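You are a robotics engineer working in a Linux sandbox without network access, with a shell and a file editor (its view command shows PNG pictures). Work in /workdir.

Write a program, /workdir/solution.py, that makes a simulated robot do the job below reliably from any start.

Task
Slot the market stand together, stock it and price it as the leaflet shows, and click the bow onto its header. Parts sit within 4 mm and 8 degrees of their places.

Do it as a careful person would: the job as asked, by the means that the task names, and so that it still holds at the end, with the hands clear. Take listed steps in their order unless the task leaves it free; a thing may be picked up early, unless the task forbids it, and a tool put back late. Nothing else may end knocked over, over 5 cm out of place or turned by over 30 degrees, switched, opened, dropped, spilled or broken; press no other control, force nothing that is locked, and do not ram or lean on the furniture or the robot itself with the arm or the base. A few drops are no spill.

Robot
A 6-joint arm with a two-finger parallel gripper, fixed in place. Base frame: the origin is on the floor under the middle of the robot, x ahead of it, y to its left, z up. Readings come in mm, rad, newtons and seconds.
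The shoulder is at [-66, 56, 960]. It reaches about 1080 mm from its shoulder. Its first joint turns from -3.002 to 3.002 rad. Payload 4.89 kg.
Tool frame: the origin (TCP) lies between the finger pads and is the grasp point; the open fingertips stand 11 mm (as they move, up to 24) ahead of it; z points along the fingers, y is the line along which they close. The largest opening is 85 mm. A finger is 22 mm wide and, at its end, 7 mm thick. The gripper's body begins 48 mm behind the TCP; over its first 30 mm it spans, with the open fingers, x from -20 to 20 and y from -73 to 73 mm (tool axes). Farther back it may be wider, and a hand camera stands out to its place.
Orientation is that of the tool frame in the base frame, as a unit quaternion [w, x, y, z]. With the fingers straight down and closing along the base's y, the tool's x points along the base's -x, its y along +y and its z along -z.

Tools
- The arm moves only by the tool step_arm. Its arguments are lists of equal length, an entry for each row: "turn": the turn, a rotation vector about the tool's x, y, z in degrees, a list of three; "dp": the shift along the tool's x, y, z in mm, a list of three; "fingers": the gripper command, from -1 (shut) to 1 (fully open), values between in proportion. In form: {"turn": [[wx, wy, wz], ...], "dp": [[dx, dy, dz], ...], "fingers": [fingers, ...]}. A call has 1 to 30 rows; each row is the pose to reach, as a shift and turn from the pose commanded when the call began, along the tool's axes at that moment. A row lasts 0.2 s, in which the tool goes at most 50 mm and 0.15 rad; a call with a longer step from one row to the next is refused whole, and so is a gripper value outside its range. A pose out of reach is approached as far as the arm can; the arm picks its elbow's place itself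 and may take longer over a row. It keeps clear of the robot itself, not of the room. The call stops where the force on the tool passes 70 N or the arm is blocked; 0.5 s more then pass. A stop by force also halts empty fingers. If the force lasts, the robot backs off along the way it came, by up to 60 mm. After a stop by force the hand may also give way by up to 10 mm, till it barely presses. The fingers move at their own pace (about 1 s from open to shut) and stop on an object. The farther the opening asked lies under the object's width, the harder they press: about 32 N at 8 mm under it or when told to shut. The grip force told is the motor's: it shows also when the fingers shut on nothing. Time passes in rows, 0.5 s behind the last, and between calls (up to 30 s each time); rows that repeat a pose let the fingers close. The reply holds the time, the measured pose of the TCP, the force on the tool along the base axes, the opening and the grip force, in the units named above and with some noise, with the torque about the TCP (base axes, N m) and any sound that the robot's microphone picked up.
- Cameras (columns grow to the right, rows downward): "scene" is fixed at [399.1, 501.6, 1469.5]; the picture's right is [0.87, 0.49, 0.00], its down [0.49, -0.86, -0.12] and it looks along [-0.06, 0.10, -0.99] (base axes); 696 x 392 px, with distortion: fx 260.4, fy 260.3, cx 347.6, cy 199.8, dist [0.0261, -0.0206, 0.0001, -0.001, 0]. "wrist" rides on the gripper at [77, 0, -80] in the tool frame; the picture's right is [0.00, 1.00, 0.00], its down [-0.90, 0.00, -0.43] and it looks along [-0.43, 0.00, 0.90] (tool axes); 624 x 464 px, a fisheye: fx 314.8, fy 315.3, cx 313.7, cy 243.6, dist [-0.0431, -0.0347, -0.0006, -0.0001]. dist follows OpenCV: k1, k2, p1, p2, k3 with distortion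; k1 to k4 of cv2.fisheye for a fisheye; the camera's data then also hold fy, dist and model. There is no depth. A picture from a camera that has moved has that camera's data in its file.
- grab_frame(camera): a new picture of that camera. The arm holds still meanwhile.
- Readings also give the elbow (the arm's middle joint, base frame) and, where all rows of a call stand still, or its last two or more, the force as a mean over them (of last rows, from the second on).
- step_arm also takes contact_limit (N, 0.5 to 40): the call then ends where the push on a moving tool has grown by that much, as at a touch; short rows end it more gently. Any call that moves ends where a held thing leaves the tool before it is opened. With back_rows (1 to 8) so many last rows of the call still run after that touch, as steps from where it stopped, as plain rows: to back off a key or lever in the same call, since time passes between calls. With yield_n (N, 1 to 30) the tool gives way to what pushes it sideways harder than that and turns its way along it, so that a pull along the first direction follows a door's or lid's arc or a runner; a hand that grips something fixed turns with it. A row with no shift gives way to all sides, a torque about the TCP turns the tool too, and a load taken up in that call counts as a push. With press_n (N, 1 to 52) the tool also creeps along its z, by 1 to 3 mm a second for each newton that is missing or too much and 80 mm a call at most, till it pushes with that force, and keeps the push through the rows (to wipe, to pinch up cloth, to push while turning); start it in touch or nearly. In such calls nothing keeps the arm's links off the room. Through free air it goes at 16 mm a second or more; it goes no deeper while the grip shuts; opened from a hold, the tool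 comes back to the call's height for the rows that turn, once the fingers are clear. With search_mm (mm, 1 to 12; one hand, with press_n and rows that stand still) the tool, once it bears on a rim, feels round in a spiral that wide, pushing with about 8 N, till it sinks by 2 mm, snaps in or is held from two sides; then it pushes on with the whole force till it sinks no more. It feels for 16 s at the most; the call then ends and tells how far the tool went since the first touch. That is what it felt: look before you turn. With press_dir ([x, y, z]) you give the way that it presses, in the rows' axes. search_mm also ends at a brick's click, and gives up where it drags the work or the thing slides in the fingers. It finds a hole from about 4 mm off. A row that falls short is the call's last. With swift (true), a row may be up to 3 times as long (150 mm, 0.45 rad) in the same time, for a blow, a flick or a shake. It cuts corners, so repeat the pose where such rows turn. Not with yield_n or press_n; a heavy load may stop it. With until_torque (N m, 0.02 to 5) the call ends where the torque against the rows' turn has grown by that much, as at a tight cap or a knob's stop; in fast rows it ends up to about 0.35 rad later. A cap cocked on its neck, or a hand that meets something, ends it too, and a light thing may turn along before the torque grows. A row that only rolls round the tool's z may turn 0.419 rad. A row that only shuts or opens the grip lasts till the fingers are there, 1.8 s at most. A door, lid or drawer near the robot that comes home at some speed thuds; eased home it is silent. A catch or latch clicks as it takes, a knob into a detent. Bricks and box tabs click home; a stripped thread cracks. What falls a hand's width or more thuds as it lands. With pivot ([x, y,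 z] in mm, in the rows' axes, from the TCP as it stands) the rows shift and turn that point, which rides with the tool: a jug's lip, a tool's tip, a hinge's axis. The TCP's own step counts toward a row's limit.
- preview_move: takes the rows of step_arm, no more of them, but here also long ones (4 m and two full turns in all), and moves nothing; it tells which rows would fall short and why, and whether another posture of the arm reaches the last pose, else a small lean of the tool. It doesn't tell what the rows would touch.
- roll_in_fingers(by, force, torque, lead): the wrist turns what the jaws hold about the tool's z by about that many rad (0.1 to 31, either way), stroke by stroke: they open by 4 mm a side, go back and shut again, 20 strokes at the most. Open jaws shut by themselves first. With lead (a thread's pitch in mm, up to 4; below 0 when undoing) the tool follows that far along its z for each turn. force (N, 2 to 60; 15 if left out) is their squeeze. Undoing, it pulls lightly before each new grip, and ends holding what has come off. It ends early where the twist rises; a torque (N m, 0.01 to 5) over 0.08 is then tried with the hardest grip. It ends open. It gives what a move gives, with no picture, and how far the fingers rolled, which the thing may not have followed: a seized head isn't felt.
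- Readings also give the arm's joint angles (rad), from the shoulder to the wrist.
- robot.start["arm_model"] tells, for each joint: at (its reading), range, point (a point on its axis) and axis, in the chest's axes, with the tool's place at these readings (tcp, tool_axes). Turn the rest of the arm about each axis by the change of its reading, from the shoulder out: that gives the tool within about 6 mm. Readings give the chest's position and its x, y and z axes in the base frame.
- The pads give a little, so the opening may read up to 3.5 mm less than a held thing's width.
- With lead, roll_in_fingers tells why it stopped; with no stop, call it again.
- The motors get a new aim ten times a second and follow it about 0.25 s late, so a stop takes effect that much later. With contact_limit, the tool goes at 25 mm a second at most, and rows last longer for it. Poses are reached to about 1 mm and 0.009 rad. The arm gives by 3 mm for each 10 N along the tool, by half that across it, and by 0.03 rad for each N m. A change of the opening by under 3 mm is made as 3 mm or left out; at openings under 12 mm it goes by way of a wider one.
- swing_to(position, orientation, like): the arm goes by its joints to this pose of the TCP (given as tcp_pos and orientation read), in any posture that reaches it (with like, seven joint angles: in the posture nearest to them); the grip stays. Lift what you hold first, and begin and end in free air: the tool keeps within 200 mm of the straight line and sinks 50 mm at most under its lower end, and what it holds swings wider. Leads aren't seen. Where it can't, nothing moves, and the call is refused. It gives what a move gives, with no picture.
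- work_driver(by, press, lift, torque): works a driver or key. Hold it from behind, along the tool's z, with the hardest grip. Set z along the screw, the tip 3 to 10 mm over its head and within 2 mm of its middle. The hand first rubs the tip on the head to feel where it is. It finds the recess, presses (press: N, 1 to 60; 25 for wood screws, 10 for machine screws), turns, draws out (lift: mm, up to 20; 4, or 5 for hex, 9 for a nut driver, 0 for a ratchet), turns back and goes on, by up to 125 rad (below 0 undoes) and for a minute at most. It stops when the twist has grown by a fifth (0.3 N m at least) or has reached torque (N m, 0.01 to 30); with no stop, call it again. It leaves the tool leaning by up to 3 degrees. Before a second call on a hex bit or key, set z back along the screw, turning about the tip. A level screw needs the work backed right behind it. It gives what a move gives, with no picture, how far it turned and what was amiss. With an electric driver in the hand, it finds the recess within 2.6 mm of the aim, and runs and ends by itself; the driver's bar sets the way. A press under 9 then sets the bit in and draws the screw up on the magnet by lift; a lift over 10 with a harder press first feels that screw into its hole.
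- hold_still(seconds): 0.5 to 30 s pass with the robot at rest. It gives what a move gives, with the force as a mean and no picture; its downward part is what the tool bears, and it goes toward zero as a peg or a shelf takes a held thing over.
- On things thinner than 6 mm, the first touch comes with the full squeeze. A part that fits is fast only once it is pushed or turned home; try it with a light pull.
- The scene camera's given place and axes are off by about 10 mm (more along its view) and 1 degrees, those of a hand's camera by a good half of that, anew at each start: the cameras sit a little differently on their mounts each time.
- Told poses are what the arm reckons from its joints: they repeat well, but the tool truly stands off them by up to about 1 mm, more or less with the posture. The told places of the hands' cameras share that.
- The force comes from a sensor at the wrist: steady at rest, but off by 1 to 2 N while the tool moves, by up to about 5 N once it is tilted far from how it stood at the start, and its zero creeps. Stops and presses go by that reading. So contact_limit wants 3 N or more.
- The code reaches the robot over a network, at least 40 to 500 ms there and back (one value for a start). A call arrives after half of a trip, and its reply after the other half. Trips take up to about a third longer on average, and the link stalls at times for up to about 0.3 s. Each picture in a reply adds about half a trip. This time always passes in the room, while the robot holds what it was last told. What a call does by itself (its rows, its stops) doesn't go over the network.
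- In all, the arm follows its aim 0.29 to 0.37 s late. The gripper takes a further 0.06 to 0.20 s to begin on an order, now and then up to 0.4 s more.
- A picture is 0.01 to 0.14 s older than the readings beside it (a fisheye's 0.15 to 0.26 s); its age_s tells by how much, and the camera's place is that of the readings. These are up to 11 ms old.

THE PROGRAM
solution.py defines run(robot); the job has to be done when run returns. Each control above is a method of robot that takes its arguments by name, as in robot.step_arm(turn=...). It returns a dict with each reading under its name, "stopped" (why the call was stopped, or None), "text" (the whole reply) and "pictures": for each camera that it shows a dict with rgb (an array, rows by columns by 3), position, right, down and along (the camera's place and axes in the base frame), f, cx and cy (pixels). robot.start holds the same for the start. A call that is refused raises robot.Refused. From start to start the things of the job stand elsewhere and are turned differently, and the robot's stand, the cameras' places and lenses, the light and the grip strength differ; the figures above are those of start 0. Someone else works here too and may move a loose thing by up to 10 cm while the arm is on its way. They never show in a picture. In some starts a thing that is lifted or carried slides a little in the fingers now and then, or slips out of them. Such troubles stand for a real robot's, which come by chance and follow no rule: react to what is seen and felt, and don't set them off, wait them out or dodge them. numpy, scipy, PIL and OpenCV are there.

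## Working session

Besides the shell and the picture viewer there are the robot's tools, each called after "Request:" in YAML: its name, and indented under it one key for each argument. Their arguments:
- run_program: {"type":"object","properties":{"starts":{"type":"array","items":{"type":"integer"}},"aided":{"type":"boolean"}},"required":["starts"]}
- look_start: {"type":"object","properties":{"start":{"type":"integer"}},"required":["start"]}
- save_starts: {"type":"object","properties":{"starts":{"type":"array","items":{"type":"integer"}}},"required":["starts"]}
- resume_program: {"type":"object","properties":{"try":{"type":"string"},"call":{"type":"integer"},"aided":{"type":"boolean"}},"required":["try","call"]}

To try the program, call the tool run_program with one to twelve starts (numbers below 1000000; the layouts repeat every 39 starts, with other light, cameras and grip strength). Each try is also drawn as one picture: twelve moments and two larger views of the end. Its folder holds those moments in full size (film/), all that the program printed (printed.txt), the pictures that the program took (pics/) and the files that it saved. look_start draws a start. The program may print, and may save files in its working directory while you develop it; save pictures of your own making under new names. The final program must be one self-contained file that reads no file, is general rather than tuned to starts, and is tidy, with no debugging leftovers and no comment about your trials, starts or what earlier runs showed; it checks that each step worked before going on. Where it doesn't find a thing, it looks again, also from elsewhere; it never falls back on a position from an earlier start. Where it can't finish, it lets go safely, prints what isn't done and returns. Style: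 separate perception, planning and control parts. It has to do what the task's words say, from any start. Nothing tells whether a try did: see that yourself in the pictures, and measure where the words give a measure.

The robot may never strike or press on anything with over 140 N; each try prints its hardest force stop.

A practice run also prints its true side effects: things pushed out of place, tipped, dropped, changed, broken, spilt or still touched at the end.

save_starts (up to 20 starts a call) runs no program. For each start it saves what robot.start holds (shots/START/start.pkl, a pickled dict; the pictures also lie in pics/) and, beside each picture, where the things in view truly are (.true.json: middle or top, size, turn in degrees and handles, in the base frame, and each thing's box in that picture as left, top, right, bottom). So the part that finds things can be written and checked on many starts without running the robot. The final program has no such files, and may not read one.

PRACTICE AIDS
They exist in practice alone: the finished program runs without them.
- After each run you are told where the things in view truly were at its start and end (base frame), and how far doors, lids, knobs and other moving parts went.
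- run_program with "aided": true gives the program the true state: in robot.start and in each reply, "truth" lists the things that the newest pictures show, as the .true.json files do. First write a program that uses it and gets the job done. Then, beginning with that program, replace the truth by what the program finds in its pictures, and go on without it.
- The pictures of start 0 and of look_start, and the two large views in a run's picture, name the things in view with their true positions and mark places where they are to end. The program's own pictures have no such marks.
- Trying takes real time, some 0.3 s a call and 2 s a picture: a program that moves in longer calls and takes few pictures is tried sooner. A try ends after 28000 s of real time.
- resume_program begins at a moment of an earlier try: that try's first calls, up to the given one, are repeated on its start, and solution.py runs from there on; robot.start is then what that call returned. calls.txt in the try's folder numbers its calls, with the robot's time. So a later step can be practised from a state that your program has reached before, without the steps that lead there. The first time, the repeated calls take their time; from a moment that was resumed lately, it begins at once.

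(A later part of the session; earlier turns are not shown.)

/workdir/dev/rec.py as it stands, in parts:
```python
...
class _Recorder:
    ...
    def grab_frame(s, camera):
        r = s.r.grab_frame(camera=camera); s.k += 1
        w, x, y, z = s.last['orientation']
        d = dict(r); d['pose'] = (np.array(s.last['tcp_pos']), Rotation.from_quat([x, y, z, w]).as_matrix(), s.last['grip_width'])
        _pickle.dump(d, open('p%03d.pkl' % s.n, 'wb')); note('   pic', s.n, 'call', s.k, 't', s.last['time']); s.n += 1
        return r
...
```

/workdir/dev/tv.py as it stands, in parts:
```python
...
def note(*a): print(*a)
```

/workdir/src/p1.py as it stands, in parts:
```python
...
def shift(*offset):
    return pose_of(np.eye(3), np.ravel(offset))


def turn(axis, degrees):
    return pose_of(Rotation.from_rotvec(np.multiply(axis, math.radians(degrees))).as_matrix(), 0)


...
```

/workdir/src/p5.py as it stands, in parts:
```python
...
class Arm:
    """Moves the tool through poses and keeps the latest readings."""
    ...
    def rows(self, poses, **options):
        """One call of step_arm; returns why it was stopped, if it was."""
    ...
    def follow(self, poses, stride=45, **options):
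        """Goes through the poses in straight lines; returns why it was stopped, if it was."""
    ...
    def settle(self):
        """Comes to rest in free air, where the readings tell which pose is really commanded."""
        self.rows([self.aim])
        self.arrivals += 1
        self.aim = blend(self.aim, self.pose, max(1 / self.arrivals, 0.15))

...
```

```bash
cd /workdir && cat src/p6*.py; cat dev/rec.py; cat dev/mk.sh; cat dev/tv.py
```

```text
class Worker:
    """Looks, takes, carries and seats, keeping the scene up to date."""

    def __init__(self, robot):
        self.robot, self.arm, self.scene = robot, Arm(robot), Scene()
        self.held = self.grip = None

    def terrain(self, *without):
        scene = self.scene
        return Terrain(scene.base, scene.tray, [t for t in scene.things if t is not self.held and t not in without])

    # ---- moving and looking ----

    def check_grip(self, stopped=None):
        if self.held:
            self.held.pose = self.arm.pose @ inv(self.grip)
            if "left the tool" in (stopped or "") or self.arm.width < self.gripped - 5:
                note('DROP', self.held.name, show(self.held.pose, self.scene.base.pose))  #DEV
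                self.held = None
                raise Slip("it slipped out of the fingers")

    def go(self, poses, stride=30, **options):
        stopped = self.arm.follow(poses, stride, **options)
        self.check_grip(stopped)
        if stopped and "as much as was asked" not in stopped:
            raise Setback(stopped)
        return bool(stopped)

    def travel(self, goal, opening=None):
        arm = self.arm
        load = apply(inv(self.grip), self.held.shape.skin) if self.held else None
        path = route(arm.aim, goal, self.terrain(), max(arm.width, opening or 0), load)
        if path is None:
            raise Setback("there is no free way")
        self.go(path[:1], 14 if self.held else 30)
        arm.opening = arm.opening if opening is None else opening
        self.go(path[1:], 24 if self.held else 45)

    def look(self):
        self.arm.settle()
        self.check_grip()
        data = self.robot.grab_frame(camera="wrist")["pictures"]["wrist"]
        return Picture(data, self.scene.camera, self.arm.pose, self.arm.width)

    def look_at(self, views):
        """Pictures from those of the views (spot, span, heading, slant) that the arm can take."""
        pictures = []
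        for view in views:
            pose = viewpoint(*view, self.terrain())
            if pose is not None:
                self.travel(pose, 85)
                pictures.append(self.look())
        if not pictures:
            raise Setback("there is no place to look from")
        return pictures

    def overview(self, bearing):
        """Pictures from high above the table, on both sides of a bearing; and a frame on the table there."""
        spots = [apply(turn(Z, bearing + side), (750, 0, TABLE)) for side in (18, 0, -18)]
        pictures = []
        for spot in spots:
            pose = viewpoint(spot, 540, 0, 15)
            ends = np.linspace(*[np.r_[inv(facing(p[:3, 3]))[1, 3], yaw_of(facing(p[:3, 3])), p[2, 3], attitude(p)]
                                 for p in (self.arm.aim, pose)], 9)[1:]
            arc = np.array([apply(turn(Z, yaw), (0, -out, z)) for out, yaw, z in ends[:, :3]])
            self.go(attitude_poses(arc, ends[:, 3:]), 45)
            pictures.append(self.look())
        return pictures, facing(spots[1])

    def survey(self):
        """Finds the kit, calibrates the camera on it, and finds its parts."""
        scene, watch = self.scene, self.robot.start["pictures"]["scene"]
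        self.arm.opening = 85
        self.go([at_height(self.arm.aim, max(self.arm.aim[2, 3], 1150))])
        aimed = watch["position"] + watch["along"] * (TABLE - watch["position"][2]) / watch["along"][2]
        for further in (0, 35, -35, 70, -70):
            bearing = float(np.clip(yaw_of(facing(aimed)) + 90 + further, -120, 120))
            pictures, frame = self.overview(bearing)
            if scene.find_base_and_tray(pictures, frame):
                break
        else:
            raise Setback("the base and the tray were not found")
        if abs(yaw_of(facing(scene.base.middle)) + 90 - bearing) > 12:
            pictures, frame = self.overview(yaw_of(facing(scene.base.middle)) + 90)
            scene.find_base_and_tray(pictures, frame)
        base, tray = scene.base.pose, scene.tray.pose
        on_tray = self.look_at([(apply(tray, (30, -10, 20)), 400, 0, 15), (apply(tray, (30, -30, 20)), 400, -60, 10),
                                (apply(tray, (30, -60, 20)), 330, 0, 30)])
        on_base = self.look_at([(apply(base, (0, 0, 18)), 380, -80, 5), (apply(base, (-40, -20, 18)), 290, 0, 15),
                                (apply(base, (-40, -20, 18)), 340, 70, 5), (apply(base, (-150, 160, 50)), 380, 0, 50)])
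        pictures += on_tray + on_base
        support = calibrate(scene.camera, pictures, [scene.base, scene.tray], scene.things)
        note('calibrate', support, show(scene.camera.mount))  #DEV
        scene.find_shelves(pictures)
        shelves = [part for part in scene.loose(SHELF) if part.pose is not None]
        if not shelves:
            raise Setback("the shelves were not found")
        among = np.mean([shelf.middle for shelf in shelves], 0)
        on_shelves = self.look_at([(among, 330, 0, 15), (among, 330, 70, 10)])
        scene.find_shelves(on_base + on_shelves)
        shelves = [part for part in scene.loose(SHELF) if part.pose is not None]
        support = calibrate(scene.camera, on_tray + on_base + on_shelves, [scene.base] + shelves, scene.things)
        note('calibrate', support, show(scene.camera.mount), len(shelves))  #DEV
        if support < 0.55:
            raise Setback("the camera could not be calibrated")
        balance_white(scene.camera, on_base + on_shelves, shelves, scene.things)
        support = fit([scene.leaflet], pictures + on_shelves, scene.things, (15, 10, 0, 0, 0, 3))
        note('leaflet', support, show(scene.leaflet.pose, scene.base.pose), scene.camera.white)  #DEV
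        fit([scene.tray], on_tray, scene.things, (4, 4, 0, 0, 0, 2))
        ground = self.terrain(*scene.parts).ground(scene.tray.middle, 260)
        for part in scene.loose(SIDE):
            scene.search(part, on_tray + on_base, ground)
        for part in scene.loose(HEADER, STRIP, CARD, BOW, CANDLE, FIZZER, LOTION):
            scene.search(part, on_tray, ground)

    def find(self, part):
        """Looks for a part that isn't where it was expected: near there first, then all over the table."""
        scene = self.scene
        last, part.pose = (scene.tray.middle if part.pose is None else part.middle), None
        near = np.r_[last[:2], self.terrain().height(last).clip(TABLE, TABLE + 120)]
        across = [apply(scene.base.pose, (x, -30, 20)) for x in (-300, 0, 300)]
        for views, centre, reach in (([(near, 330, 0, 15), (near, 330, -50, 5), (near, 300, 50, 35)], near, 200),
                                     ([(spot, 420, 0, 25) for spot in across], across[1], 650),
                                     ([(spot, 380, 70, 0) for spot in across[::-1]], across[1], 650)):
            pictures = self.look_at(views)
            if scene.search(part, pictures, self.terrain(*scene.loose(*PLAY)).ground(centre, reach)):
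                spot = part.middle
                pictures = self.look_at([(spot, 220, 0, 10), (spot, 220, -60, 5), (spot, 220, 40, 40)])
                if scene.search(part, pictures, self.terrain(*scene.loose(*PLAY)).ground(spot, 60)):
                    return
        raise Setback("it was not found")

    # ---- taking and putting ----

    def take(self, part, plan):
        """Brings the fingers round a part and shuts them on it."""
        arm, scene = self.arm, self.scene

        def grasp():
            return part.pose @ leaning(plan.lean) @ plan.grip

        planned = grasp()
        rise = float(np.clip(self.terrain().lift(planned, hand_points(int(plan.opening), plan.width), 8), 20, 45))
        self.travel(raised(planned, rise), plan.opening)
        above = self.look()
        if not scene.confirm(part, [above]):
            raise Slip("it is not where it was seen")
        if distance(grasp(), planned) > 8:
            raise Setback("it has been moved")
        self.go([raised(grasp(), rise - 3)])
        self.go([grasp()], 6, contact_limit=5)
        if distance(arm.pose, grasp()) > 4:
            self.go([raised(arm.pose, rise)])
            raise Slip("the fingers met something")
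        close, planned = self.look(), grasp()
        if not scene.confirm(part, [close], 0.6) or distance(grasp(), planned) > 4:
            self.go([raised(arm.pose, rise)])
            raise Slip("it has been moved")
        scene.confirm(part, [above, close], 0.4)
        arm.opening = 0
        arm.rows([grasp()])
        arm.settle()
        note('  gripped', part.name, arm.width, show(arm.pose, grasp()))  #DEV
        if not -5 < arm.width - plan.width < 3:
            self.let_go(plan.opening)
            raise Slip("the fingers did not get it")
        off = inv(grasp()) @ arm.pose
        self.grip = plan.grip @ twist(np.r_[off[:3, 3], rotation_between(np.eye(4), off)] * (1, 0, 1, 0, 1, 0))
        self.held, self.gripped = part, arm.width

    def let_go(self, opening):
        self.held = None
        self.arm.set_fingers(opening)

    def lower(self, goal, force):
        """Goes straight down till the push has grown by so much; returns the height left above the goal."""
        self.go([at_height(self.arm.aim, goal[2, 3] - 3 - 0.3 * force)], 4, contact_limit=force)
        return self.arm.pose[2, 3] - goal[2, 3]

    def wiggle(self, goal, way, force):
        """Presses down lightly while rocking to and fro; returns the height left above the goal."""
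        centre = at_height(goal, self.arm.aim[2, 3])
        poses = [shift(share * way) @ centre for share in (0, 0.5, 1, 0.5, 0, -0.5, -1, -0.5, 0)]
        self.check_grip(self.arm.rows(poses, press_n=force, press_dir=(-self.arm.aim[2, :3]).tolist()))
        return self.arm.pose[2, 3] - goal[2, 3]

    def sight(self, place):
        """Measures the held part and what it goes onto in one picture."""
        picture, scene, part = self.look(), self.scene, self.held
        before = part.pose
        bite = self.arm.pose @ shift(0, 0, tip_depth(self.arm.width) - 9)
        swing = 0.7 if part.shape.high[0] > 50 or part.shape is SIDE else 3
        support = fit([part], [picture], scene.things, (1.5, 0.4, 2, 0.4, swing, 0.4), bite)
        note('  in hand %.2f' % support, show(inv(bite) @ part.pose @ inv(before) @ bite))  #DEV
        part.pose = part.pose if support > 0.25 else before
        self.grip = inv(part.pose) @ self.arm.pose
        if place:
            before = place.pose
            scene.track_stand([picture])
            for support in place.supports:
                scene.confirm(support.part, [picture], 0.25)
            note('  place moved', show(place.pose, before))  #DEV

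    def seat(self, place, variant):
        """Feels the held part into its place and pushes it home."""
        handling = HANDLING[place.shape]
        for attempt, (x, y) in enumerate(((0, 0), (0, 0), (1.5, 0), (-1.5, 0), (0, 1.5), (0, -1.5), (3, 0), (-3, 0))):
            if attempt % 3 != 2:
                self.sight(place)
            goal = place.pose @ shift(x, y, 0) @ variant @ self.grip
            self.go([raised(goal, handling.entry + 5)], 10)
            self.arm.settle()
            self.go([raised(goal, handling.entry + 4)])
            left = self.lower(goal, 4)
            note('  seat', attempt, 'left %.1f' % left, self.arm.force)  #DEV
            for way in (place.pose[:3, 1], place.pose[:3, 0]):
                if left > 2:
                    left = self.wiggle(goal, 2.5 * way, 4)
                    note('    wiggle %.1f' % left, self.arm.force)  #DEV
            if left < 8:
                left = self.lower(goal, handling.push - 4)
                note('    firm %.1f' % left, self.arm.force, 'snap' in self.arm.text)  #DEV
            if left < 2:
                return
            self.go([at_height(self.arm.aim, goal[2, 3] + handling.entry + 6)], 10)
        raise Setback("it does not go into its place")

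    def move(self, part, plan, place=None):
        """Takes a part and puts it at the plan's goal, which is in its place or on a free spot."""
        note('MOVE', part.name, 'cost %.1f' % plan.cost, apply(plan.grip, [0, 0, tip_depth(plan.width)]).round(), plan.lean, plan.opening, attitude(plan.goal @ plan.grip).round())  #DEV
        entry, variant = HANDLING[part.shape].entry, place and inv(place.pose) @ plan.goal
        self.take(part, plan)
        up = (part.pose @ leaning(plan.lean))[:3, 2] if plan.lean else Z
        self.go([shift(16 * up) @ self.arm.aim], 6)
        self.travel(raised(plan.goal @ self.grip, entry + 8))
        if place:
            self.seat(place, variant)
        else:
            self.sight(None)
            self.lower(plan.goal @ self.grip, 4)
        self.let_go(release_opening(plan.width))
        part.pose = place.pose @ variant if place else plan.goal

    def inspect(self, part, place):
        """Whether a part sits in its place, as seen from the front."""
        span = 200 if part.shape.high[0] < 50 and part.shape is not SIDE else 300
        pictures, expected = self.look_at([(part.middle, span, 0, 40)]), part.pose
        self.scene.track_stand(pictures)
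        misfit = self.scene.misfit(part, place, pictures)
        if misfit is None:
            raise Slip("it is not in its place")
        if misfit[0] > 3.4 or misfit[1] > 7:
            return False
        part.pose = expected
        self.scene.confirm(part, pictures, 0.4)
        return True

    def fill(self, place):
        """Gets a fitting part into a place."""
        scene, lost = self.scene, []
        for _ in range(6):
            parts, part = [part for part in scene.loose(place.shape) if part.colour == place.colour], None
            try:
                for part in parts:
                    if part.pose is None or part in lost:
                        self.find(part)
                lost = []
                plans = [(plan_move(part, part.pose, goals_in(place), self.terrain(part)), part) for part in parts]
                plan, part = min(plans, key=lambda pair: pair[0].cost if pair[0] else math.inf)
                if plan is None:
                    raise Setback("there is no way to take it")
                self.move(part, plan, place)
                if self.inspect(part, place):
                    place.part = part
                    return
            except Setback as setback:
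                print(f"{place.name}: {setback}")
                if self.held:
                    raise
                lost = [part] if isinstance(setback, Slip) else []
        raise Setback("it would not go in")


def run(robot):
    worker = Worker(robot)
    worker.survey()
    for place in worker.scene.places:
        worker.fill(place)


# ---- development recorder ----
import pickle as _pickle, re as _re
_LOG = open('log.txt', 'w')
def note(*a):
    print(*a, file=_LOG); _LOG.flush()
np.set_printoptions(suppress=True, precision=1, linewidth=200)
def show(T, ref=np.eye(4)):
    D = inv(ref) @ T; return '%s %s' % (D[:3, 3].round(1), rotation_between(np.eye(4), D).round(1))
class _Recorder:
    def __init__(s, robot):
        s.r = robot; s.start = robot.start; s.Refused = robot.Refused; s.last = robot.start; s.n = 0; s.k = 0
    def step_arm(s, **kw):
        s.last = r = s.r.step_arm(**kw); s.k += 1
        for l in r['text'].split('\n'):
            if not _re.match('time|tcp_pos|orient|wrist_force|moment|grip_w|finger_f|joint|elbow|chest|mean f', l) and 'changed by as much' not in l:
                note('!! call', s.k, r['time'], r['tcp_pos'], l[:200])
        return r
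    def grab_frame(s, camera):
        r = s.r.grab_frame(camera=camera); s.k += 1
        w, x, y, z = s.last['orientation']
        d = dict(r); d['pose'] = (np.array(s.last['tcp_pos']), Rotation.from_quat([x, y, z, w]).as_matrix(), s.last['grip_width'])
        _pickle.dump(d, open('p%03d.pkl' % s.n, 'wb')); note('   pic', s.n, 'call', s.k, 't', s.last['time']); s.n += 1
        return r
_run = run
def run(robot):
    import time, traceback
    t0 = time.process_time(); r = _Recorder(robot)
    try: _run(r)
    except Exception: note(traceback.format_exc()); print(traceback.format_exc()[-500:])
    print('calls', r.k, 'pics', r.n, 'cpu', round(time.process_time() - t0), 'time', r.last['time'])
#!/bin/bash
# dev build: sources + optional experiment + recorder
cd /workdir; cat src/p[1-9].py $@ dev/rec.py > solution.py; python -c "import ast;ast.parse(open('solution.py').read())"
import sys,pickle,glob,time,os
for f in sorted(glob.glob('/workdir/src/p[1-9].py')): exec(compile(open(f).read(),f,'exec'))
np.set_printoptions(suppress=True,precision=2,linewidth=200)
U=np.array([1,-1,0])/2**.5; V=np.array([1,1,0])/2**.5
CAM_IN_HAND=pose_of(np.column_stack([[0,1,0],unit([-0.903,0,-0.4296]),unit([-0.4296,0,0.903])]),[77,0,-80.])
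def loadp(f,cam,w=85):
    r=pickle.load(open(f,'rb')); d=r['pictures']['wrist']
    if 'pose' in r: hand=pose_of(r['pose'][1],r['pose'][0]); w=r['pose'][2]
    else: hand=pose_of(np.column_stack([d['right'],d['down'],d['along']]),d['position'])@inv(CAM_IN_HAND)
    p=Picture(d,cam,hand,w); p.truth=r.get('truth'); p.file=f; p.rgb=d['rgb']; return p
def draw(p,things,marks=None,s=2,skin=False):
    im=cv2.resize(np.clip(p.image[:,:,::-1]*1.15,0,255).astype(np.uint8),None,fx=s,fy=s,interpolation=cv2.INTER_CUBIC)
    for t in marks or things:
        if t.pose is None: continue
        e=Edges(p,t,things,3,t.pose)
        sup=(e.weights*np.exp(-.5*(e.offsets/.7)**2)).max(1) if len(e.offsets) else []
        for q,k in zip(e.pixels,sup): cv2.circle(im,tuple(((q+.5)*s*16-8).astype(int)),16,(0,255,0) if k>.4 else (0,0,255),-1,cv2.LINE_AA,4)
    return im[::-1,::-1]
def tpose(t,shape):
    return shift(t['centre'])@turn(Z,t['yaw'])@shift(-shape.middle)
def show(T,ref=np.eye(4)):
    D=inv(ref)@T; return '%s %s'%(D[:3,3].round(2),rotation_between(np.eye(4),D).round(2))
def note(*a): print(*a)
```

View /workdir/runs/025_start1016/film.png

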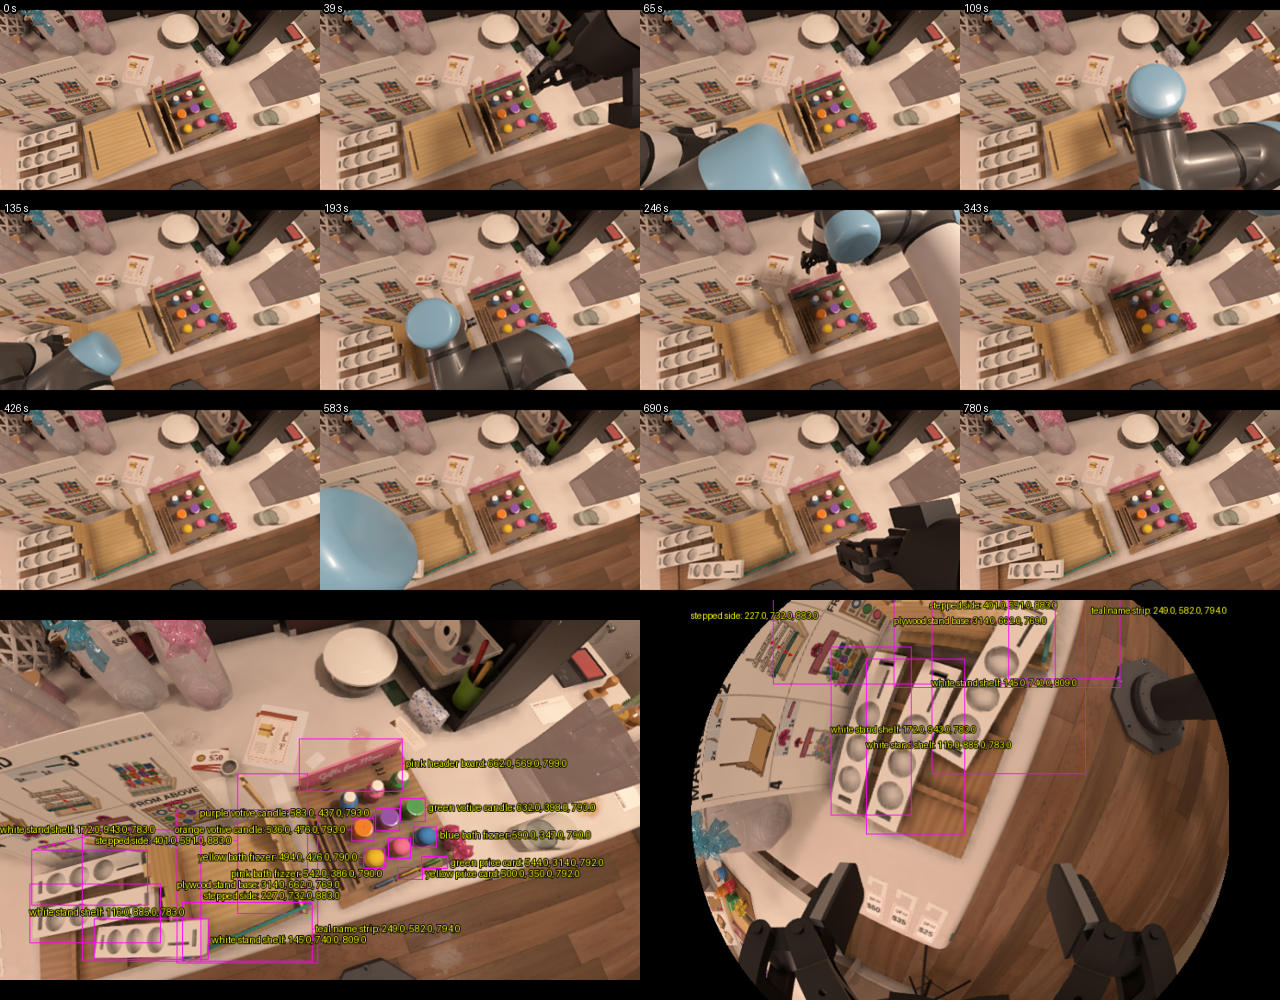

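```bash
cd /workdir && grep -n "" runs/025_start1016/log.txt | grep -v "   pic" | awk -F: '$1>100' | cut -c1-190 | head -90; sed -n 238,255p runs/025_start1016/calls.txt | cut -c1-420
```

```text
102:  confirm name strip 0.76 0.91 [-0.5  4.7  0.2] [10.2 -0.   0. ]
106:  confirm name strip 0.66 0.81 [ 0.6 -1.   0. ] [-1.6  0.  -0.2]
110:  confirm name strip 0.67 0.79 [ 0.5 -0.4  0. ] [-0.6  0.  -0.2]
111:MOVE name strip cost 7.9 [-9.  0. 14.] 12 17.821527342897262 [  0.  -0. -73.]
113:  confirm name strip 0.62 0.81 [-0.3  0.1 -0. ] [ 0.4 -0.   0. ]
115:  confirm name strip 0.50 0.75 [ 0.5  0.2 -0. ] [ 0.3  0.  -0.1]
116:  confirm name strip 0.56 0.79 [-0.5 -0.1 -0. ] [-0.1 -0.   0. ]
117:  gripped name strip 7.2 [ 0.1 -0.1  0.1] [-0.6  0.1 -0.1]
119:  in hand 0.69 [ 0.  -0.4 -0.7] [ 0.   0.1 -0.1]
120:  confirm right side 0.58 None [0.3 0.  0. ] [ 0.  -0.1 -0.1]
121:  confirm left side 0.74 None [-0.3 -0.   0. ] [0.  0.1 0.2]
122:  place moved [-0.4 -0.5 -0. ] [0. 0. 0.]
123:  seat 0 left 20.1 [-0.8  0.2  1.5]
124:    wiggle 15.9 [-0.3 -0.2  0.1]
125:    wiggle 5.1 [-0.2  0.1  0.2]
126:    firm 1.2 [0.3 0.3 0.2] False
128:  misfit name strip 0.74 0.81 [ 0.1 -0.5  0.6] [-1.4 -0.1  0.2]
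129:  confirm name strip 0.73 0.8 [0.4 1.1 0. ] [-1.7  0.   0.2]
130:MOVE front shelf cost 0.2 [0. 0. 1.] 0 70.0 [  0.  -0. -75.]
132:  confirm front shelf 0.80 None [-0.2 -0.2  0. ] [ 0.  0. -0.]
134:  confirm front shelf 0.73 None [-0.4 -0.1  0. ] [0. 0. 0.]
135:  confirm front shelf 0.75 None [ 0.3  0.1 -0. ] [ 0.  0. -0.]
136:  gripped front shelf 55.9 [-0.2 -0.3 -0.1] [-0.1  0.   0.2]
137:!! call 250 447.8 [113.1, 766.3, 849.4] stopped in row 8: the held thing left the tool; the commanded pose is now the measured one
138:DROP front shelf [-221.3  -48.9   68.6] [ -0.    0.2 -10.6]
145:MOVE front shelf cost 0.7 [0. 0. 1.] 0 65.0 [  0.  -0. -75.]
147:  confirm front shelf 0.58 None [-1.  -0.5 -0. ] [ 0.   0.  -0.2]
149:  confirm front shelf 0.46 None [-0.2 -0.1 -0. ] [0.  0.  0.2]
150:  confirm front shelf 0.52 None [ 0.1  0.1 -0. ] [ 0.   0.  -0.1]
151:  gripped front shelf 55.9 [-0.3 -0.6 -0.2] [ 0.1 -0.2  0. ]
152:!! call 286 504.2 [91.6, 787.5, 815.1] stopped in row 1: the held thing left the tool; the commanded pose is now the measured one
153:DROP front shelf [-251.2  -46.1   34.2] [-0.  -0.2 -9.1]
160:MOVE front shelf cost 10.7 [60.  0.  9.] 0 59.0 [  0.  -0. -80.]
162:  confirm front shelf 0.59 None [-1.3 -0.2  0. ] [ 0.   0.  -0.2]
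164:  confirm front shelf 0.49 None [-0.  -0.2 -0. ] [0. 0. 0.]
165:  confirm front shelf 0.54 None [ 0.   0.1 -0. ] [ 0.  0. -0.]
166:  gripped front shelf 55.9 [ 0.2 -0.   0.1] [-0.3 -0.  -0.1]
167:!! call 323 571.9 [193.0, 660.9, 879.9] stopped in row 9: the held thing left the tool; the commanded pose is now the measured one
168:DROP front shelf [-150.3  -61.2   91.6] [  0.    0.3 -17.9]
196:Traceback (most recent call last):
197:  File "solution.py", line 1463, in run
198:    try: _run(r)
199:         ~~~~^^^
200:  File "solution.py", line 1433, in run
201:    worker.fill(place)
202:    ~~~~~~~~~~~^^^^^^^
203:  File "solution.py", line 1426, in fill
204:    raise Setback("it would not go in")
205:<run_path>.Setback: it would not go in
206:
238 428.6 s step_arm
239 433.2 s step_arm
240 434.4 s step_arm
241 434.7 s grab_frame
242 436.0 s step_arm
243 437.8 s step_arm
244 438.9 s step_arm
245 439.2 s grab_frame
246 441.4 s step_arm
247 442.5 s step_arm
248 444.1 s step_arm
249 445.6 s step_arm
250 447.8 s step_arm
251 449.1 s step_arm
252 451.9 s step_arm
253 453.1 s step_arm
254 453.4 s grab_frame
255 454.9 s step_arm
```

```bash
cd /workdir && cat > dev/x1.py <<'EOF'

def run(robot):
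    arm = Arm(robot)
    def say(tag):
        r = robot.last
        note(tag, r['time'], r['tcp_pos'], r['wrist_force'], r['moment'], r['grip_width'], r['finger_force'], r['stopped'])
    arm.opening = 0
    arm.rows([arm.aim]); say('shut')
    arm.settle(); say('settle')
    p0 = arm.aim
    arm.follow([shift(16 * Z) @ p0], 6); say('up16')
    arm.follow([shift(40 * Z) @ p0], 14); say('up40')
    for k in range(6):
        arm.follow([shift(0, 0, 40) @ p0 @ turn(Z, 5 * (k % 2))], 14); say('hold')
    for k in range(6):
        arm.follow([shift(-25 * (k % 2), 25 * (k % 2), 40) @ p0], 24); say('move')
EOF
dev/mk.sh dev/x1.py; ls runs/025_start1016 | head -20; cat runs/025_start1016/printed.txt
```

```text
calls.txt
film
film.png
log.txt
p000.pkl
p001.pkl
p002.pkl
p003.pkl
p004.pkl
p005.pkl
p006.pkl
p007.pkl
p008.pkl
p009.pkl
p010.pkl
p011.pkl
p012.pkl
p013.pkl
p014.pkl
p015.pkl
name strip: the fingers met something
name strip: the fingers met something
name strip: the fingers met something
front shelf: it slipped out of the fingers
front shelf: it slipped out of the fingers
front shelf: it slipped out of the fingers
front shelf: it was not found
front shelf: it was not found
front shelf: it was not found
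Traceback (most recent call last):
  File "solution.py", line 1463, in run
    try: _run(r)
         ~~~~^^^
  File "solution.py", line 1433, in run
    worker.fill(place)
    ~~~~~~~~~~~^^^^^^^
  File "solution.py", line 1426, in fill
    raise Setback("it would not go in")
<run_path>.Setback: it would not go in

calls 431 pics 94 cpu 84 time 779.8
```

Request:
resume_program:
  try: "runs/025_start1016"
  call: 245
  aided: true

```text
start 1016: the program ran to its end; ended at 461 s after 16 calls; force stops 0; side effects: stand shelf is still touched; picture: runs/026_start1016/film.png
truly, at the start (base frame, mm): plywood stand base middle [315.0, 663.0, 769.0], turned -39.0 degrees; stepped side middle [455.0, 516.0, 884.0], turned -39.0 degrees; stepped side middle [483.0, 493.0, 884.0], turned -39.0 degrees; pink header board middle [662.0, 567.0, 799.0], turned -39.0 degrees; teal name strip middle [643.0, 544.0, 781.0], turned -39.0 degrees; white stand shelf middle [52.0, 822.0, 783.0], turned -45.0 degrees; pink bath fizzer middle [543.0, 387.0, 790.0], turned -39.0 degrees; blue bath fizzer middle [590.0, 347.0, 790.0], turned -39.0 degrees; yellow bath fizzer middle [495.0, 426.0, 790.0], turned -39.0 degrees; yellow price card middle [500.0, 350.0, 792.0], turned -39.0 degrees; white stand shelf middle [112.0, 882.0, 783.0], turned -45.0 degrees; green votive candle middle [632.0, 398.0, 793.0], turned -39.0 degrees; orange votive candle middle [536.0, 477.0, 793.0], turned -39.0 degrees; purple votive candle middle [584.0, 438.0, 793.0], turned -39.0 degrees; green price card middle [544.0, 314.0, 792.0], turned -39.0 degrees; white stand shelf middle [172.0, 943.0, 783.0], turned -45.0 degrees
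truly, at the end (base frame, mm): plywood stand base middle [314.0, 662.0, 769.0], turned -39.0 degrees; stepped side middle [401.0, 591.0, 883.0], turned -39.0 degrees; stepped side middle [227.0, 732.0, 883.0], turned -39.0 degrees; pink header board middle [662.0, 569.0, 799.0], turned -39.0 degrees; teal name strip middle [249.0, 582.0, 794.0], turned -39.0 degrees; white stand shelf middle [27.0, 848.0, 822.0], turned -45.0 degrees; pink bath fizzer middle [542.0, 386.0, 790.0], turned -39.0 degrees; blue bath fizzer middle [590.0, 347.0, 790.0], turned -39.0 degrees; yellow bath fizzer middle [494.0, 426.0, 790.0], turned -39.0 degrees; yellow price card middle [500.0, 350.0, 792.0], turned -39.0 degrees; white stand shelf middle [112.0, 882.0, 783.0], turned -45.0 degrees; green votive candle middle [632.0, 398.0, 793.0], turned -39.0 degrees; orange votive candle middle [536.0, 476.0, 793.0], turned -40.0 degrees; purple votive candle middle [583.0, 437.0, 793.0], turned -39.0 degrees; green price card middle [544.0, 314.0, 792.0], turned -39.0 degrees; white stand shelf middle [172.0, 943.0, 783.0], turned -45.0 degrees
calls 16 pics 0 cpu 0 time 461.2
```

```bash
cd /workdir && cat runs/026_start1016/log.txt | cut -c1-200; cat dev/x1.py | head -5
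```

```text
shut 441.8 [51.8, 824.2, 796.9] [0.1, 0.2, 0.5] [0.01, 0.0, -0.01] 55.9 41.1 None
settle 443.0 [51.8, 824.3, 796.9] [0.1, 0.1, 0.6] [-0.01, 0.0, 0.0] 55.9 41.5 None
up16 444.6 [52.0, 824.3, 813.0] [0.2, 0.0, -1.3] [-0.04, 0.0, 0.02] 55.9 41.5 None
up40 445.9 [51.8, 824.1, 836.7] [0.4, 0.3, -1.0] [-0.07, 0.04, 0.01] 55.9 41.2 None
hold 447.1 [51.8, 824.1, 836.8] [0.4, 0.5, -1.1] [-0.09, 0.04, 0.02] 55.9 41.4 None
hold 448.3 [51.7, 824.1, 836.4] [0.3, 0.0, -0.8] [0.0, 0.02, -0.01] 55.9 41.8 None
hold 449.5 [51.7, 824.2, 836.9] [0.0, 0.3, -0.8] [-0.05, -0.03, 0.02] 55.9 41.0 None
hold 450.6 [51.7, 824.2, 836.3] [0.6, 0.2, -1.1] [-0.04, 0.05, 0.03] 55.9 41.0 None
hold 451.8 [51.6, 824.2, 836.7] [0.0, 0.4, -0.8] [-0.08, -0.03, 0.02] 55.9 41.6 None
hold 453.0 [51.6, 824.2, 836.2] [0.1, 0.3, -0.6] [-0.06, -0.02, 0.02] 55.9 41.2 None
move 454.1 [51.6, 824.2, 837.0] [0.7, 0.5, -0.5] [-0.06, 0.09, 0.0] 55.9 41.3 None
move 455.5 [26.6, 849.5, 836.9] [0.2, 0.3, -1.3] [-0.03, 0.01, 0.01] 55.9 40.6 None
move 456.9 [51.9, 824.1, 836.1] [0.1, 0.4, -0.4] [-0.07, 0.01, 0.01] 55.9 41.2 None
move 458.2 [26.5, 849.0, 836.4] [0.6, -0.4, -0.8] [0.06, 0.07, 0.01] 55.9 41.4 None
move 459.8 [51.9, 824.2, 837.0] [-0.4, 0.4, -1.2] [-0.06, -0.04, 0.01] 55.9 41.0 None
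move 461.2 [26.8, 849.5, 836.5] [0.1, 0.7, -0.9] [-0.08, -0.01, 0.02] 55.9 40.6 None

def run(robot):
    arm = Arm(robot)
    def say(tag):
        r = robot.last
```

```bash
cd /workdir && for d in runs/*; do n=$(wc -l < $d/calls.txt); k=$(cat $d/log.txt $d/printed.txt 2>/dev/null | grep -c "left the tool"); echo "$d calls=$n drops=$k $(tail -1 $d/calls.txt)"; done | grep -v "023_" ; grep -h -B3 "left the tool" runs/0[012][0-4]*/log.txt runs/01*/log.txt 2>/dev/null | cut -c1-200 | head -40
```

```text
runs/002_start1 calls= drops=0 
runs/004_start16 calls=19 drops=0 19 16.5 s grab_frame
runs/005_start16 calls=34 drops=0 34 39.2 s grab_frame
runs/006_start16 calls=23 drops=0 23 30.9 s step_arm
runs/007_start16 calls=42 drops=0 42 64.3 s grab_frame
runs/008_start16 calls=57 drops=0 57 78.9 s grab_frame
runs/009_start16 calls=61 drops=0 61 75.7 s grab_frame
runs/010_start16 calls=118 drops=0 118 149.8 s step_arm
runs/011_start16 calls=79 drops=0 79 99.9 s step_arm
runs/012_start16 calls=83 drops=0 83 107.8 s grab_frame
runs/013_start16 calls=131 drops=0 131 167.8 s step_arm
runs/014_start16 calls=79 drops=0 79 101.5 s step_arm
runs/015_start16 calls=81 drops=0 81 105.6 s step_arm
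runs/016_start16 calls=407 drops=0 407 515.2 s grab_frame
runs/017_start16 calls=445 drops=0 445 546.3 s grab_frame
runs/018_start16 calls=413 drops=0 413 525.1 s grab_frame
runs/019_start16 calls=429 drops=0 429 551.4 s step_arm
runs/020_start16 calls=436 drops=0 436 533.7 s grab_frame
runs/021_start16 calls=492 drops=0 492 613.5 s grab_frame
runs/022_start133 calls=70 drops=0 70 100.6 s step_arm
runs/022_start172 calls=389 drops=1 389 502.8 s grab_frame
runs/022_start211 calls=397 drops=1 397 550.1 s step_arm
runs/022_start250 calls=70 drops=0 70 103.2 s step_arm
runs/022_start55 calls=386 drops=0 386 494.1 s grab_frame
runs/022_start94 calls=389 drops=0 389 583.6 s grab_frame
runs/024_start16 calls=460 drops=0 460 546.2 s grab_frame
runs/025_start1016 calls=431 drops=3 431 780.1 s grab_frame
runs/026_start1016 calls=261 drops=0 261 461.2 s step_armbash: runs/002_start1/calls.txt: No such file or directory
tail: cannot open 'runs/002_start1/calls.txt' for reading: No such file or directory
```

```bash
cd /workdir && grep -B12 -A4 "left the tool" runs/022_start172/log.txt runs/022_start211/log.txt -h | grep -v "   pic" | cut -c1-200; sed -n 1,200p dev/e2.py | grep -n "def \|stride\|step" | head -40
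```

```text
1:def tip(w): return math.sqrt(57.1**2-(w/2-5.2)**2)-32.7
2:def pick(a,p,R,wo,up,name,lift=25,R2=None):
3:    a.move(p+Z*up,R,w=wo); a.grab(name+'_pre'); a.move(p+Z*20,R); a.move(p,R,contact_limit=4,step=5)
7:    a.move(a.cp+Z*lift,step=8); a.grab(name+'_held'); print(name,'w',w,a.last['grip_width'],a.last['finger_force'])
8:def place(a,p,R,name,wo,up=25,force=6,out=80):
9:    a.move(p+Z*up,R); a.grab(name+'_above'); a.move(p-Z*6,R,contact_limit=force,step=4); a.show(name+' in %.1f'%(a.p[2]-p[2]),B)
10:    if name[:2] in('si','sh') and abs(a.p[2]-p[2])<3: a.move(a.cp-Z*12,contact_limit=18,step=4); a.show(name+' firm %.1f'%(a.p[2]-p[2]),B)
12:def wiggle(a,axis,amp,force,n=1):
16:def cross(a,q,R,name,up,notch,out=50):
19:        a.move([a.cp[0],a.cp[1],q[2]-4],R,contact_limit=3,step=4); h=a.p[2]-q[2]; a.show(name+' down %.1f'%h,B)
23:    if h<1.5: a.move(a.cp-Z*12,contact_limit=18,step=4); a.show(name+' firm %.1f'%(a.p[2]-q[2]),B)
25:def over(a,p,R,z):
27:def sides(a):
32:def rest(a):
53:def top(a):
61:        a.move(q-Z*15,R,contact_limit=f,step=3); a.show('bow %.1f'%(a.p[2]-q[2]),B)
65:def run(robot):grep: runs/022_start172/log.txt: No such file or directory
grep: runs/022_start211/log.txt: No such file or directory
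```

```bash
cd /workdir && grep -B6 -A2 "left the tool" runs/022_start172/printed.txt runs/022_start211/printed.txt -h | cut -c1-200; sed -n 25,75p dev/e2.py | cut -c1-260
```

```text
good11 w 39.5 39.5 24.9
good11 in -0.6 p [-26.2  -2.9 898.8] F [-0.6 -0.1 -0.4] M [ 0.03 -0.1   0.  ] w 39.5 24.8 ['CONTACT']
good12 w 39.5 39.5 23.9
good12 in -2.3 p [ 26.   -3.  897.1] F [-0.2 -0.4 -0.8] M [ 0.06 -0.04 -0.01] w 39.5 24.1 ['CONTACT']
good20 w 40.0 40.0 24.1
good20 in -0.8 p [-78.8  58.3 937.6] F [ 0.6 -0.1  0.3] M [ 0.05  0.08 -0.02] w 40.0 24.5 ['CONTACT']
!! 333.9 stopped in row 4: the held thing left the tool; the commanded pose is now the measured one
good21 w 40.0 24.8 2.5
good21 in 21.6 p [-26.7  58.8 960. ] F [-0.8 -0.4  0.7] M [ 0.13 -0.08  0.01] w 24.8 24.8 ['CONTACT']
--
good00 w 40.0 40.0 36.6
good00 in 10.6 p [-78.1 -63.6 861. ] F [-0.3  0.   0.7] M [0.09 0.01 0.  ] w 40.0 37.2 ['CONTACT']
good01 w 40.0 40.0 38.2
good01 in 9.7 p [-26.4 -65.2 860.1] F [ 0.5  0.1 -0.4] M [0.01 0.08 0.  ] w 40.0 37.7 ['CONTACT']
good02 w 40.0 40.0 37.9
!! 256.6 heard: thud
!! 256.6 stopped in row 4: the held thing left the tool; the commanded pose is now the measured one
!! 258.3 heard: thud
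good02 in -6.2 p [ 26.6 -64.2 844.2] F [ 0.1 -0.1  0. ] M [0.   0.03 0.01] w 0.0 30.2 
def over(a,p,R,z):
    a.move([a.cp[0],a.cp[1],z]); a.move([p[0],p[1],z],R)
def sides(a):
    R=yawR(0); a.move([a.p[0],a.p[1],1100])
    for k,(u0,u1) in enumerate(((-128.5,-112),(-92,112))):
        p=PH(u0,-171.5,856); over(a,p,R,1050); pick(a,p,R,20,60,'side%d'%k)
        q=PB(u1,-0.5,855+8.5); over(a,q-Z*8.5,R,1010); place(a,q-Z*8.5,R,'side%d'%k,20,up=20,out=150)
def rest(a):
    R=yawR(-90)
    if 1:
        p=PH(-9,-31,806.5); over(a,p,R,1050); pick(a,p,rot(U,7)@R,14,70,'strip')
        q=PB(-9,-105,782+38); over(a,q,R,1030) ; cross(a,q,R,'strip',35,8)
    for k,c in enumerate(([251,930],[192,869],[133,808])):
        RT=rot(V,25 if k==0 else 0)@R; R1=rot(Z,0.8)@RT
        p=np.array(c+[797.]); R2=rot(U,3)@R1 if k==0 else R1
        if k==0: p=p-V*.7+Z*4
        if a.cp[2]>1000 or k: over(a,PB(-300,-50,0),R1,1030)
        a.move(PB(-300,-50,900),R1); pick(a,p,R2,66,50,'shelf%d'%k,R2=R1 if k==0 else None)
        q=PB(0,-64.6+61.7*k,810+35*k+21+4*(k==0)); a.move(a.cp+Z*10); a.move(PB(-300,-50,880),RT); over(a,q-V*40,RT,1040); place(a,q,RT,'shelf%d'%k,66,up=20)
    R=yawR(50)
    for k,(v,h,order) in enumerate(((-215,14,(1,2,0)),(-149,28,(2,0,1)),(-83,32,(0,1,2)))):
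        for j,i in enumerate(order):
            p=PH(-40+62*i,v,768+h+tip(40)); over(a,p,R,1050 if k else 1000); pick(a,p,R,52,70,'good%d%d'%(k,j))
            q=PB(-78.7+52.5*j,-64.6+61.7*k,824+35*k-10+h+tip(40)); over(a,PB(200,-100,0),R,1000); over(a,q,R,1020); place(a,q,R,'good%d%d'%(k,j),46,up=15,out=70)
    R=yawR(-90)
    for k,u in enumerate((11.6,69,-46)):
        p=PH(u,-272,816-14+tip(2)); over(a,p,R,1040); pick(a,p,R,14,70,'card%d'%k)
        q=PB(78.5,-64.6+61.7*k-8,824+35*k-10+34+tip(2)); over(a,PB(200,-100,0),R,1020); over(a,q,R,1020); place(a,q,R,'card%d'%k,14,up=15,out=70,force=3)
def top(a):
    R=yawR(-90,0); R=rot(V,20)@R
    p=PH(-60,0,818)-R[:,2]*12; over(a,p-V*50,R,1060); pick(a,p,R,16,50,'header')
    q=PB(-60,102.6,1011.5)-R[:,2]*12; a.move(a.cp-V*60+Z*50); over(a,q-V*20,R,1120-20); cross(a,q,R,'header',41,12,40)
    R1=rot(Z,90)@R
    p=PH(124,-251,768+52)-R1[:,2]*12; a.move(a.cp-V*150+Z*20); over(a,p,R1,1100); pick(a,p,R1,50,70,'bow')
    q=PB(-1.5,102.6,1005.5+52)-R[:,2]*12; over(a,q-V*100,R,1120); a.move(q+Z*25); a.grab('bow_above')
    for f in (4,8,14,24):
        a.move(q-Z*15,R,contact_limit=f,step=3); a.show('bow %.1f'%(a.p[2]-q[2]),B)
    a.grab('bow_in')
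    a.grip(50); a.move(a.cp+Z*50); a.move(PB(0,-150,1120))
    p,R=a.cam_pose(PB(0,-250,1080),PB(0,20,900)); a.move(p,R); a.grab('end')
def run(robot):
    a=Arm(robot)
    if robot.start['time']<1: sides(a)
    rest(a); top(a)
```

```bash
cd /workdir && sed -n 130,170p runs/025_start1016/log.txt | grep "pic\|DROP" ; cat dev/mont.py; sed -n 282,288p runs/025_start1016/calls.txt; sed -n 319,325p runs/025_start1016/calls.txt; ls runs/025_start1016/pics | head -5; ls runs/025_start1016/film
```

```text
   pic 49 call 241 t 434.4
   pic 50 call 245 t 438.9
DROP front shelf [-221.3  -48.9   68.6] [ -0.    0.2 -10.6]
   pic 51 call 254 t 453.1
   pic 52 call 258 t 458.8
   pic 53 call 262 t 466.0
   pic 54 call 266 t 473.5
   pic 55 call 270 t 479.4
   pic 56 call 274 t 486.5
   pic 57 call 278 t 493.4
   pic 58 call 282 t 498.1
DROP front shelf [-251.2  -46.1   34.2] [-0.  -0.2 -9.1]
   pic 59 call 290 t 509.7
   pic 60 call 294 t 515.3
   pic 61 call 298 t 522.3
   pic 62 call 302 t 529.9
   pic 63 call 306 t 536.0
   pic 64 call 310 t 543.0
   pic 65 call 314 t 557.2
   pic 66 call 318 t 561.8
DROP front shelf [-150.3  -61.2   91.6] [  0.    0.3 -17.9]
   pic 67 call 327 t 577.2
   pic 68 call 331 t 582.8
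import sys,pickle,cv2,numpy as np
fs=sys.argv[2:]; ims=[]
for f in fs:
    im=pickle.load(open(f,'rb'))['pictures']['wrist']['rgb'][::-1,::-1,::-1].copy(); cv2.putText(im,f.split('/')[-1][:-4],(5,15),0,.5,(0,255,0),1); ims.append(im)
n=3 if len(ims)>4 else 2
while len(ims)%n: ims.append(0*ims[0])
cv2.imwrite(sys.argv[1],np.vstack([np.hstack(ims[i:i+n]) for i in range(0,len(ims),n)]))
282 498.5 s grab_frame
283 500.5 s step_arm
284 501.7 s step_arm
285 503.2 s step_arm
286 504.2 s step_arm
287 505.6 s step_arm
288 508.4 s step_arm
319 564.2 s step_arm
320 565.4 s step_arm
321 566.9 s step_arm
322 569.1 s step_arm
323 571.9 s step_arm
324 573.2 s step_arm
325 575.9 s step_arm
000_scene.json
000_scene.png
000_wrist.json
000_wrist.png
005_wrist.json
00_0s.png
01_39s.png
02_65s.png
03_109s.png
04_135s.png
05_193s.png
06_246s.png
07_343s.png
08_426s.png
09_583s.png
10_690s.png
11_780s.png
```

```bash
cd /workdir && R=runs/025_start1016; python dev/mont.py view/m.png $R/p050.pkl $R/p051.pkl $R/p058.pkl $R/p059.pkl $R/p066.pkl $R/p067.pkl
```

```text
(no output)
```

View /workdir/view/m.png

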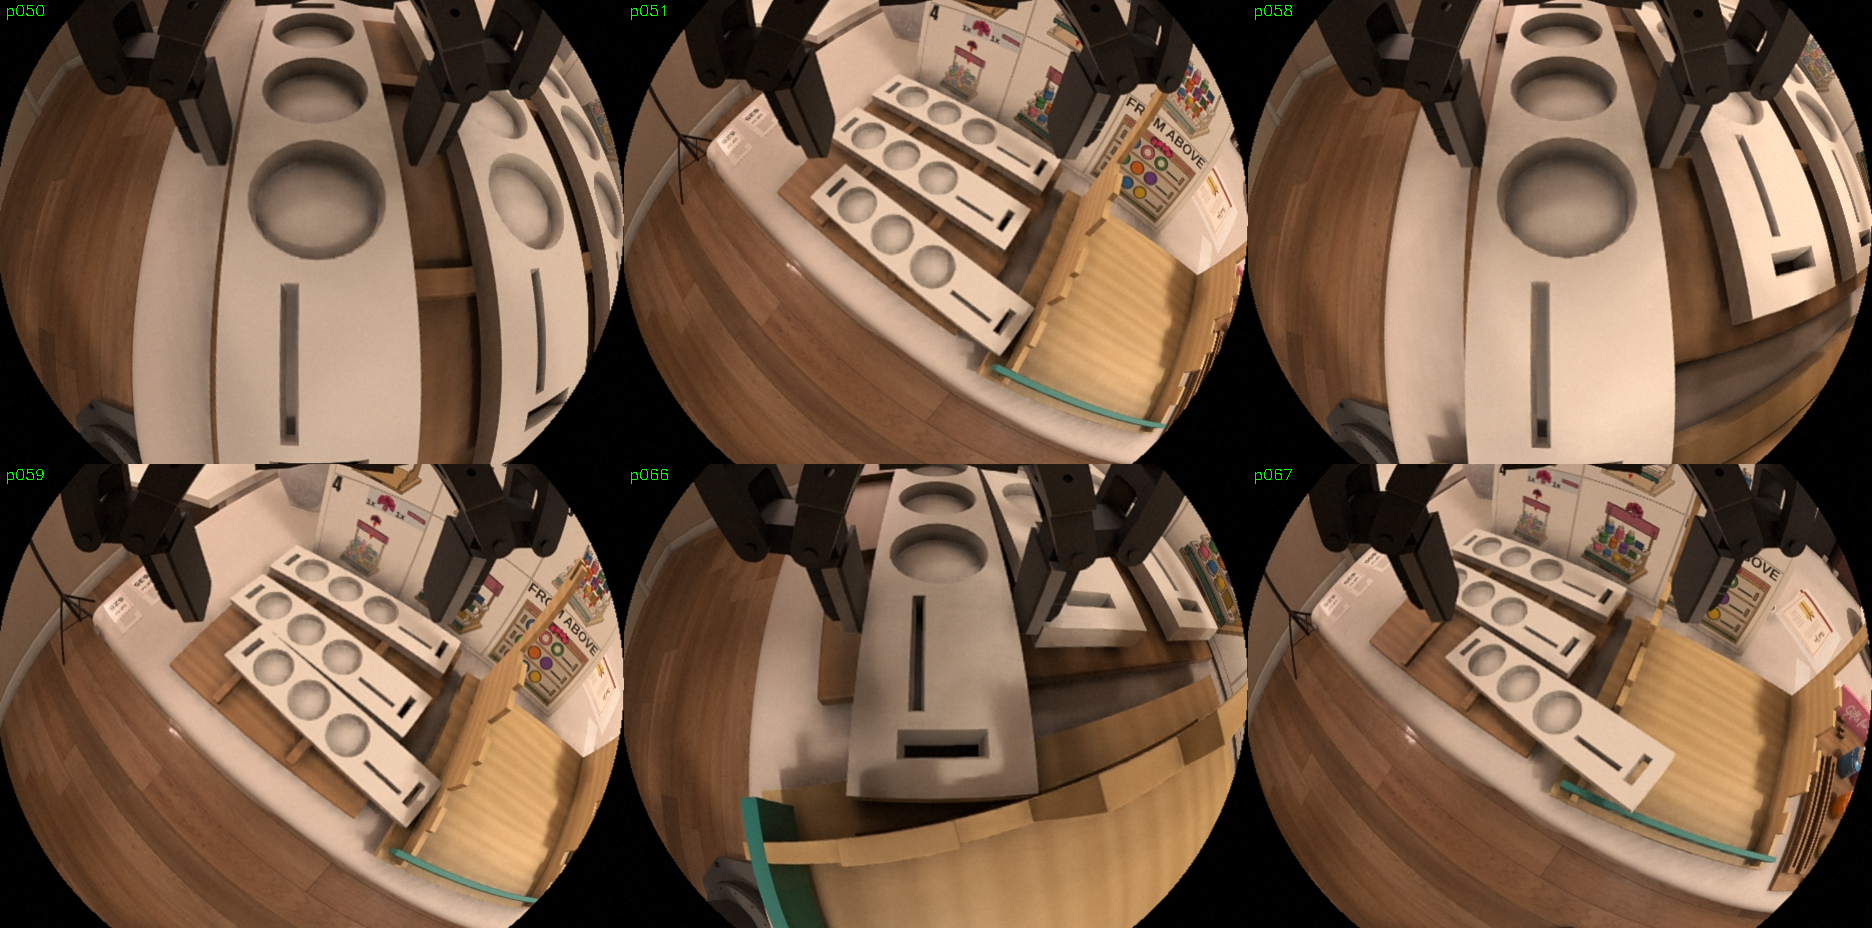

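```bash
cd /workdir && cat > dev/x1.py <<'EOF'

def run(robot):
    note(robot.start['text'])
    note([(t['name'], t['centre']) for t in robot.start.get('truth', []) if 'shelf' in t['name']])
    r = robot.grab_frame(camera='wrist')
    note([t for t in r.get('truth', []) if 'shelf' in t['name']])
    arm = Arm(robot); arm.opening = 0
    arm.rows([arm.aim]); note(arm.text)
    r = robot.grab_frame(camera='wrist')
    note([t for t in r.get('truth', []) if 'shelf' in t['name']])
EOF
dev/mk.sh dev/x1.py
```

```text
(no output)
```

Request:
resume_program:
  try: "runs/025_start1016"
  call: 286
  aided: true

```text
start 1016: the program ran to its end; ended at 512 s after 3 calls; force stops 0; side effects: stand shelf is still touched; picture: runs/027_start1016/film.png
truly, at the start (base frame, mm): plywood stand base middle [315.0, 663.0, 769.0], turned -39.0 degrees; stepped side middle [455.0, 516.0, 884.0], turned -39.0 degrees; stepped side middle [483.0, 493.0, 884.0], turned -39.0 degrees; pink header board middle [662.0, 567.0, 799.0], turned -39.0 degrees; teal name strip middle [643.0, 544.0, 781.0], turned -39.0 degrees; white stand shelf middle [52.0, 822.0, 783.0], turned -45.0 degrees; pink bath fizzer middle [543.0, 387.0, 790.0], turned -39.0 degrees; blue bath fizzer middle [590.0, 347.0, 790.0], turned -39.0 degrees; yellow bath fizzer middle [495.0, 426.0, 790.0], turned -39.0 degrees; yellow price card middle [500.0, 350.0, 792.0], turned -39.0 degrees; white stand shelf middle [112.0, 882.0, 783.0], turned -45.0 degrees; green votive candle middle [632.0, 398.0, 793.0], turned -39.0 degrees; orange votive candle middle [536.0, 477.0, 793.0], turned -39.0 degrees; purple votive candle middle [584.0, 438.0, 793.0], turned -39.0 degrees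; green price card middle [544.0, 314.0, 792.0], turned -39.0 degrees; white stand shelf middle [172.0, 943.0, 783.0], turned -45.0 degrees
truly, at the end (base frame, mm): plywood stand base middle [314.0, 662.0, 769.0], turned -39.0 degrees; stepped side middle [401.0, 591.0, 883.0], turned -39.0 degrees; stepped side middle [227.0, 732.0, 883.0], turned -39.0 degrees; pink header board middle [662.0, 569.0, 799.0], turned -39.0 degrees; teal name strip middle [247.0, 581.0, 794.0], turned -39.0 degrees; white stand shelf middle [273.0, 613.0, 888.0], turned -39.0 degrees; pink bath fizzer middle [542.0, 386.0, 790.0], turned -39.0 degrees; blue bath fizzer middle [590.0, 347.0, 790.0], turned -39.0 degrees; yellow bath fizzer middle [494.0, 426.0, 790.0], turned -39.0 degrees; yellow price card middle [500.0, 350.0, 792.0], turned -39.0 degrees; white stand shelf middle [112.0, 882.0, 783.0], turned -45.0 degrees; green votive candle middle [632.0, 398.0, 793.0], turned -39.0 degrees; orange votive candle middle [536.0, 476.0, 793.0], turned -40.0 degrees; purple votive candle middle [583.0, 437.0, 793.0], turned -39.0 degrees; green price card middle [544.0, 314.0, 792.0], turned -39.0 degrees; white stand shelf middle [172.0, 943.0, 783.0], turned -45.0 degrees
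calls 3 pics 2 cpu 0 time 511.7
```

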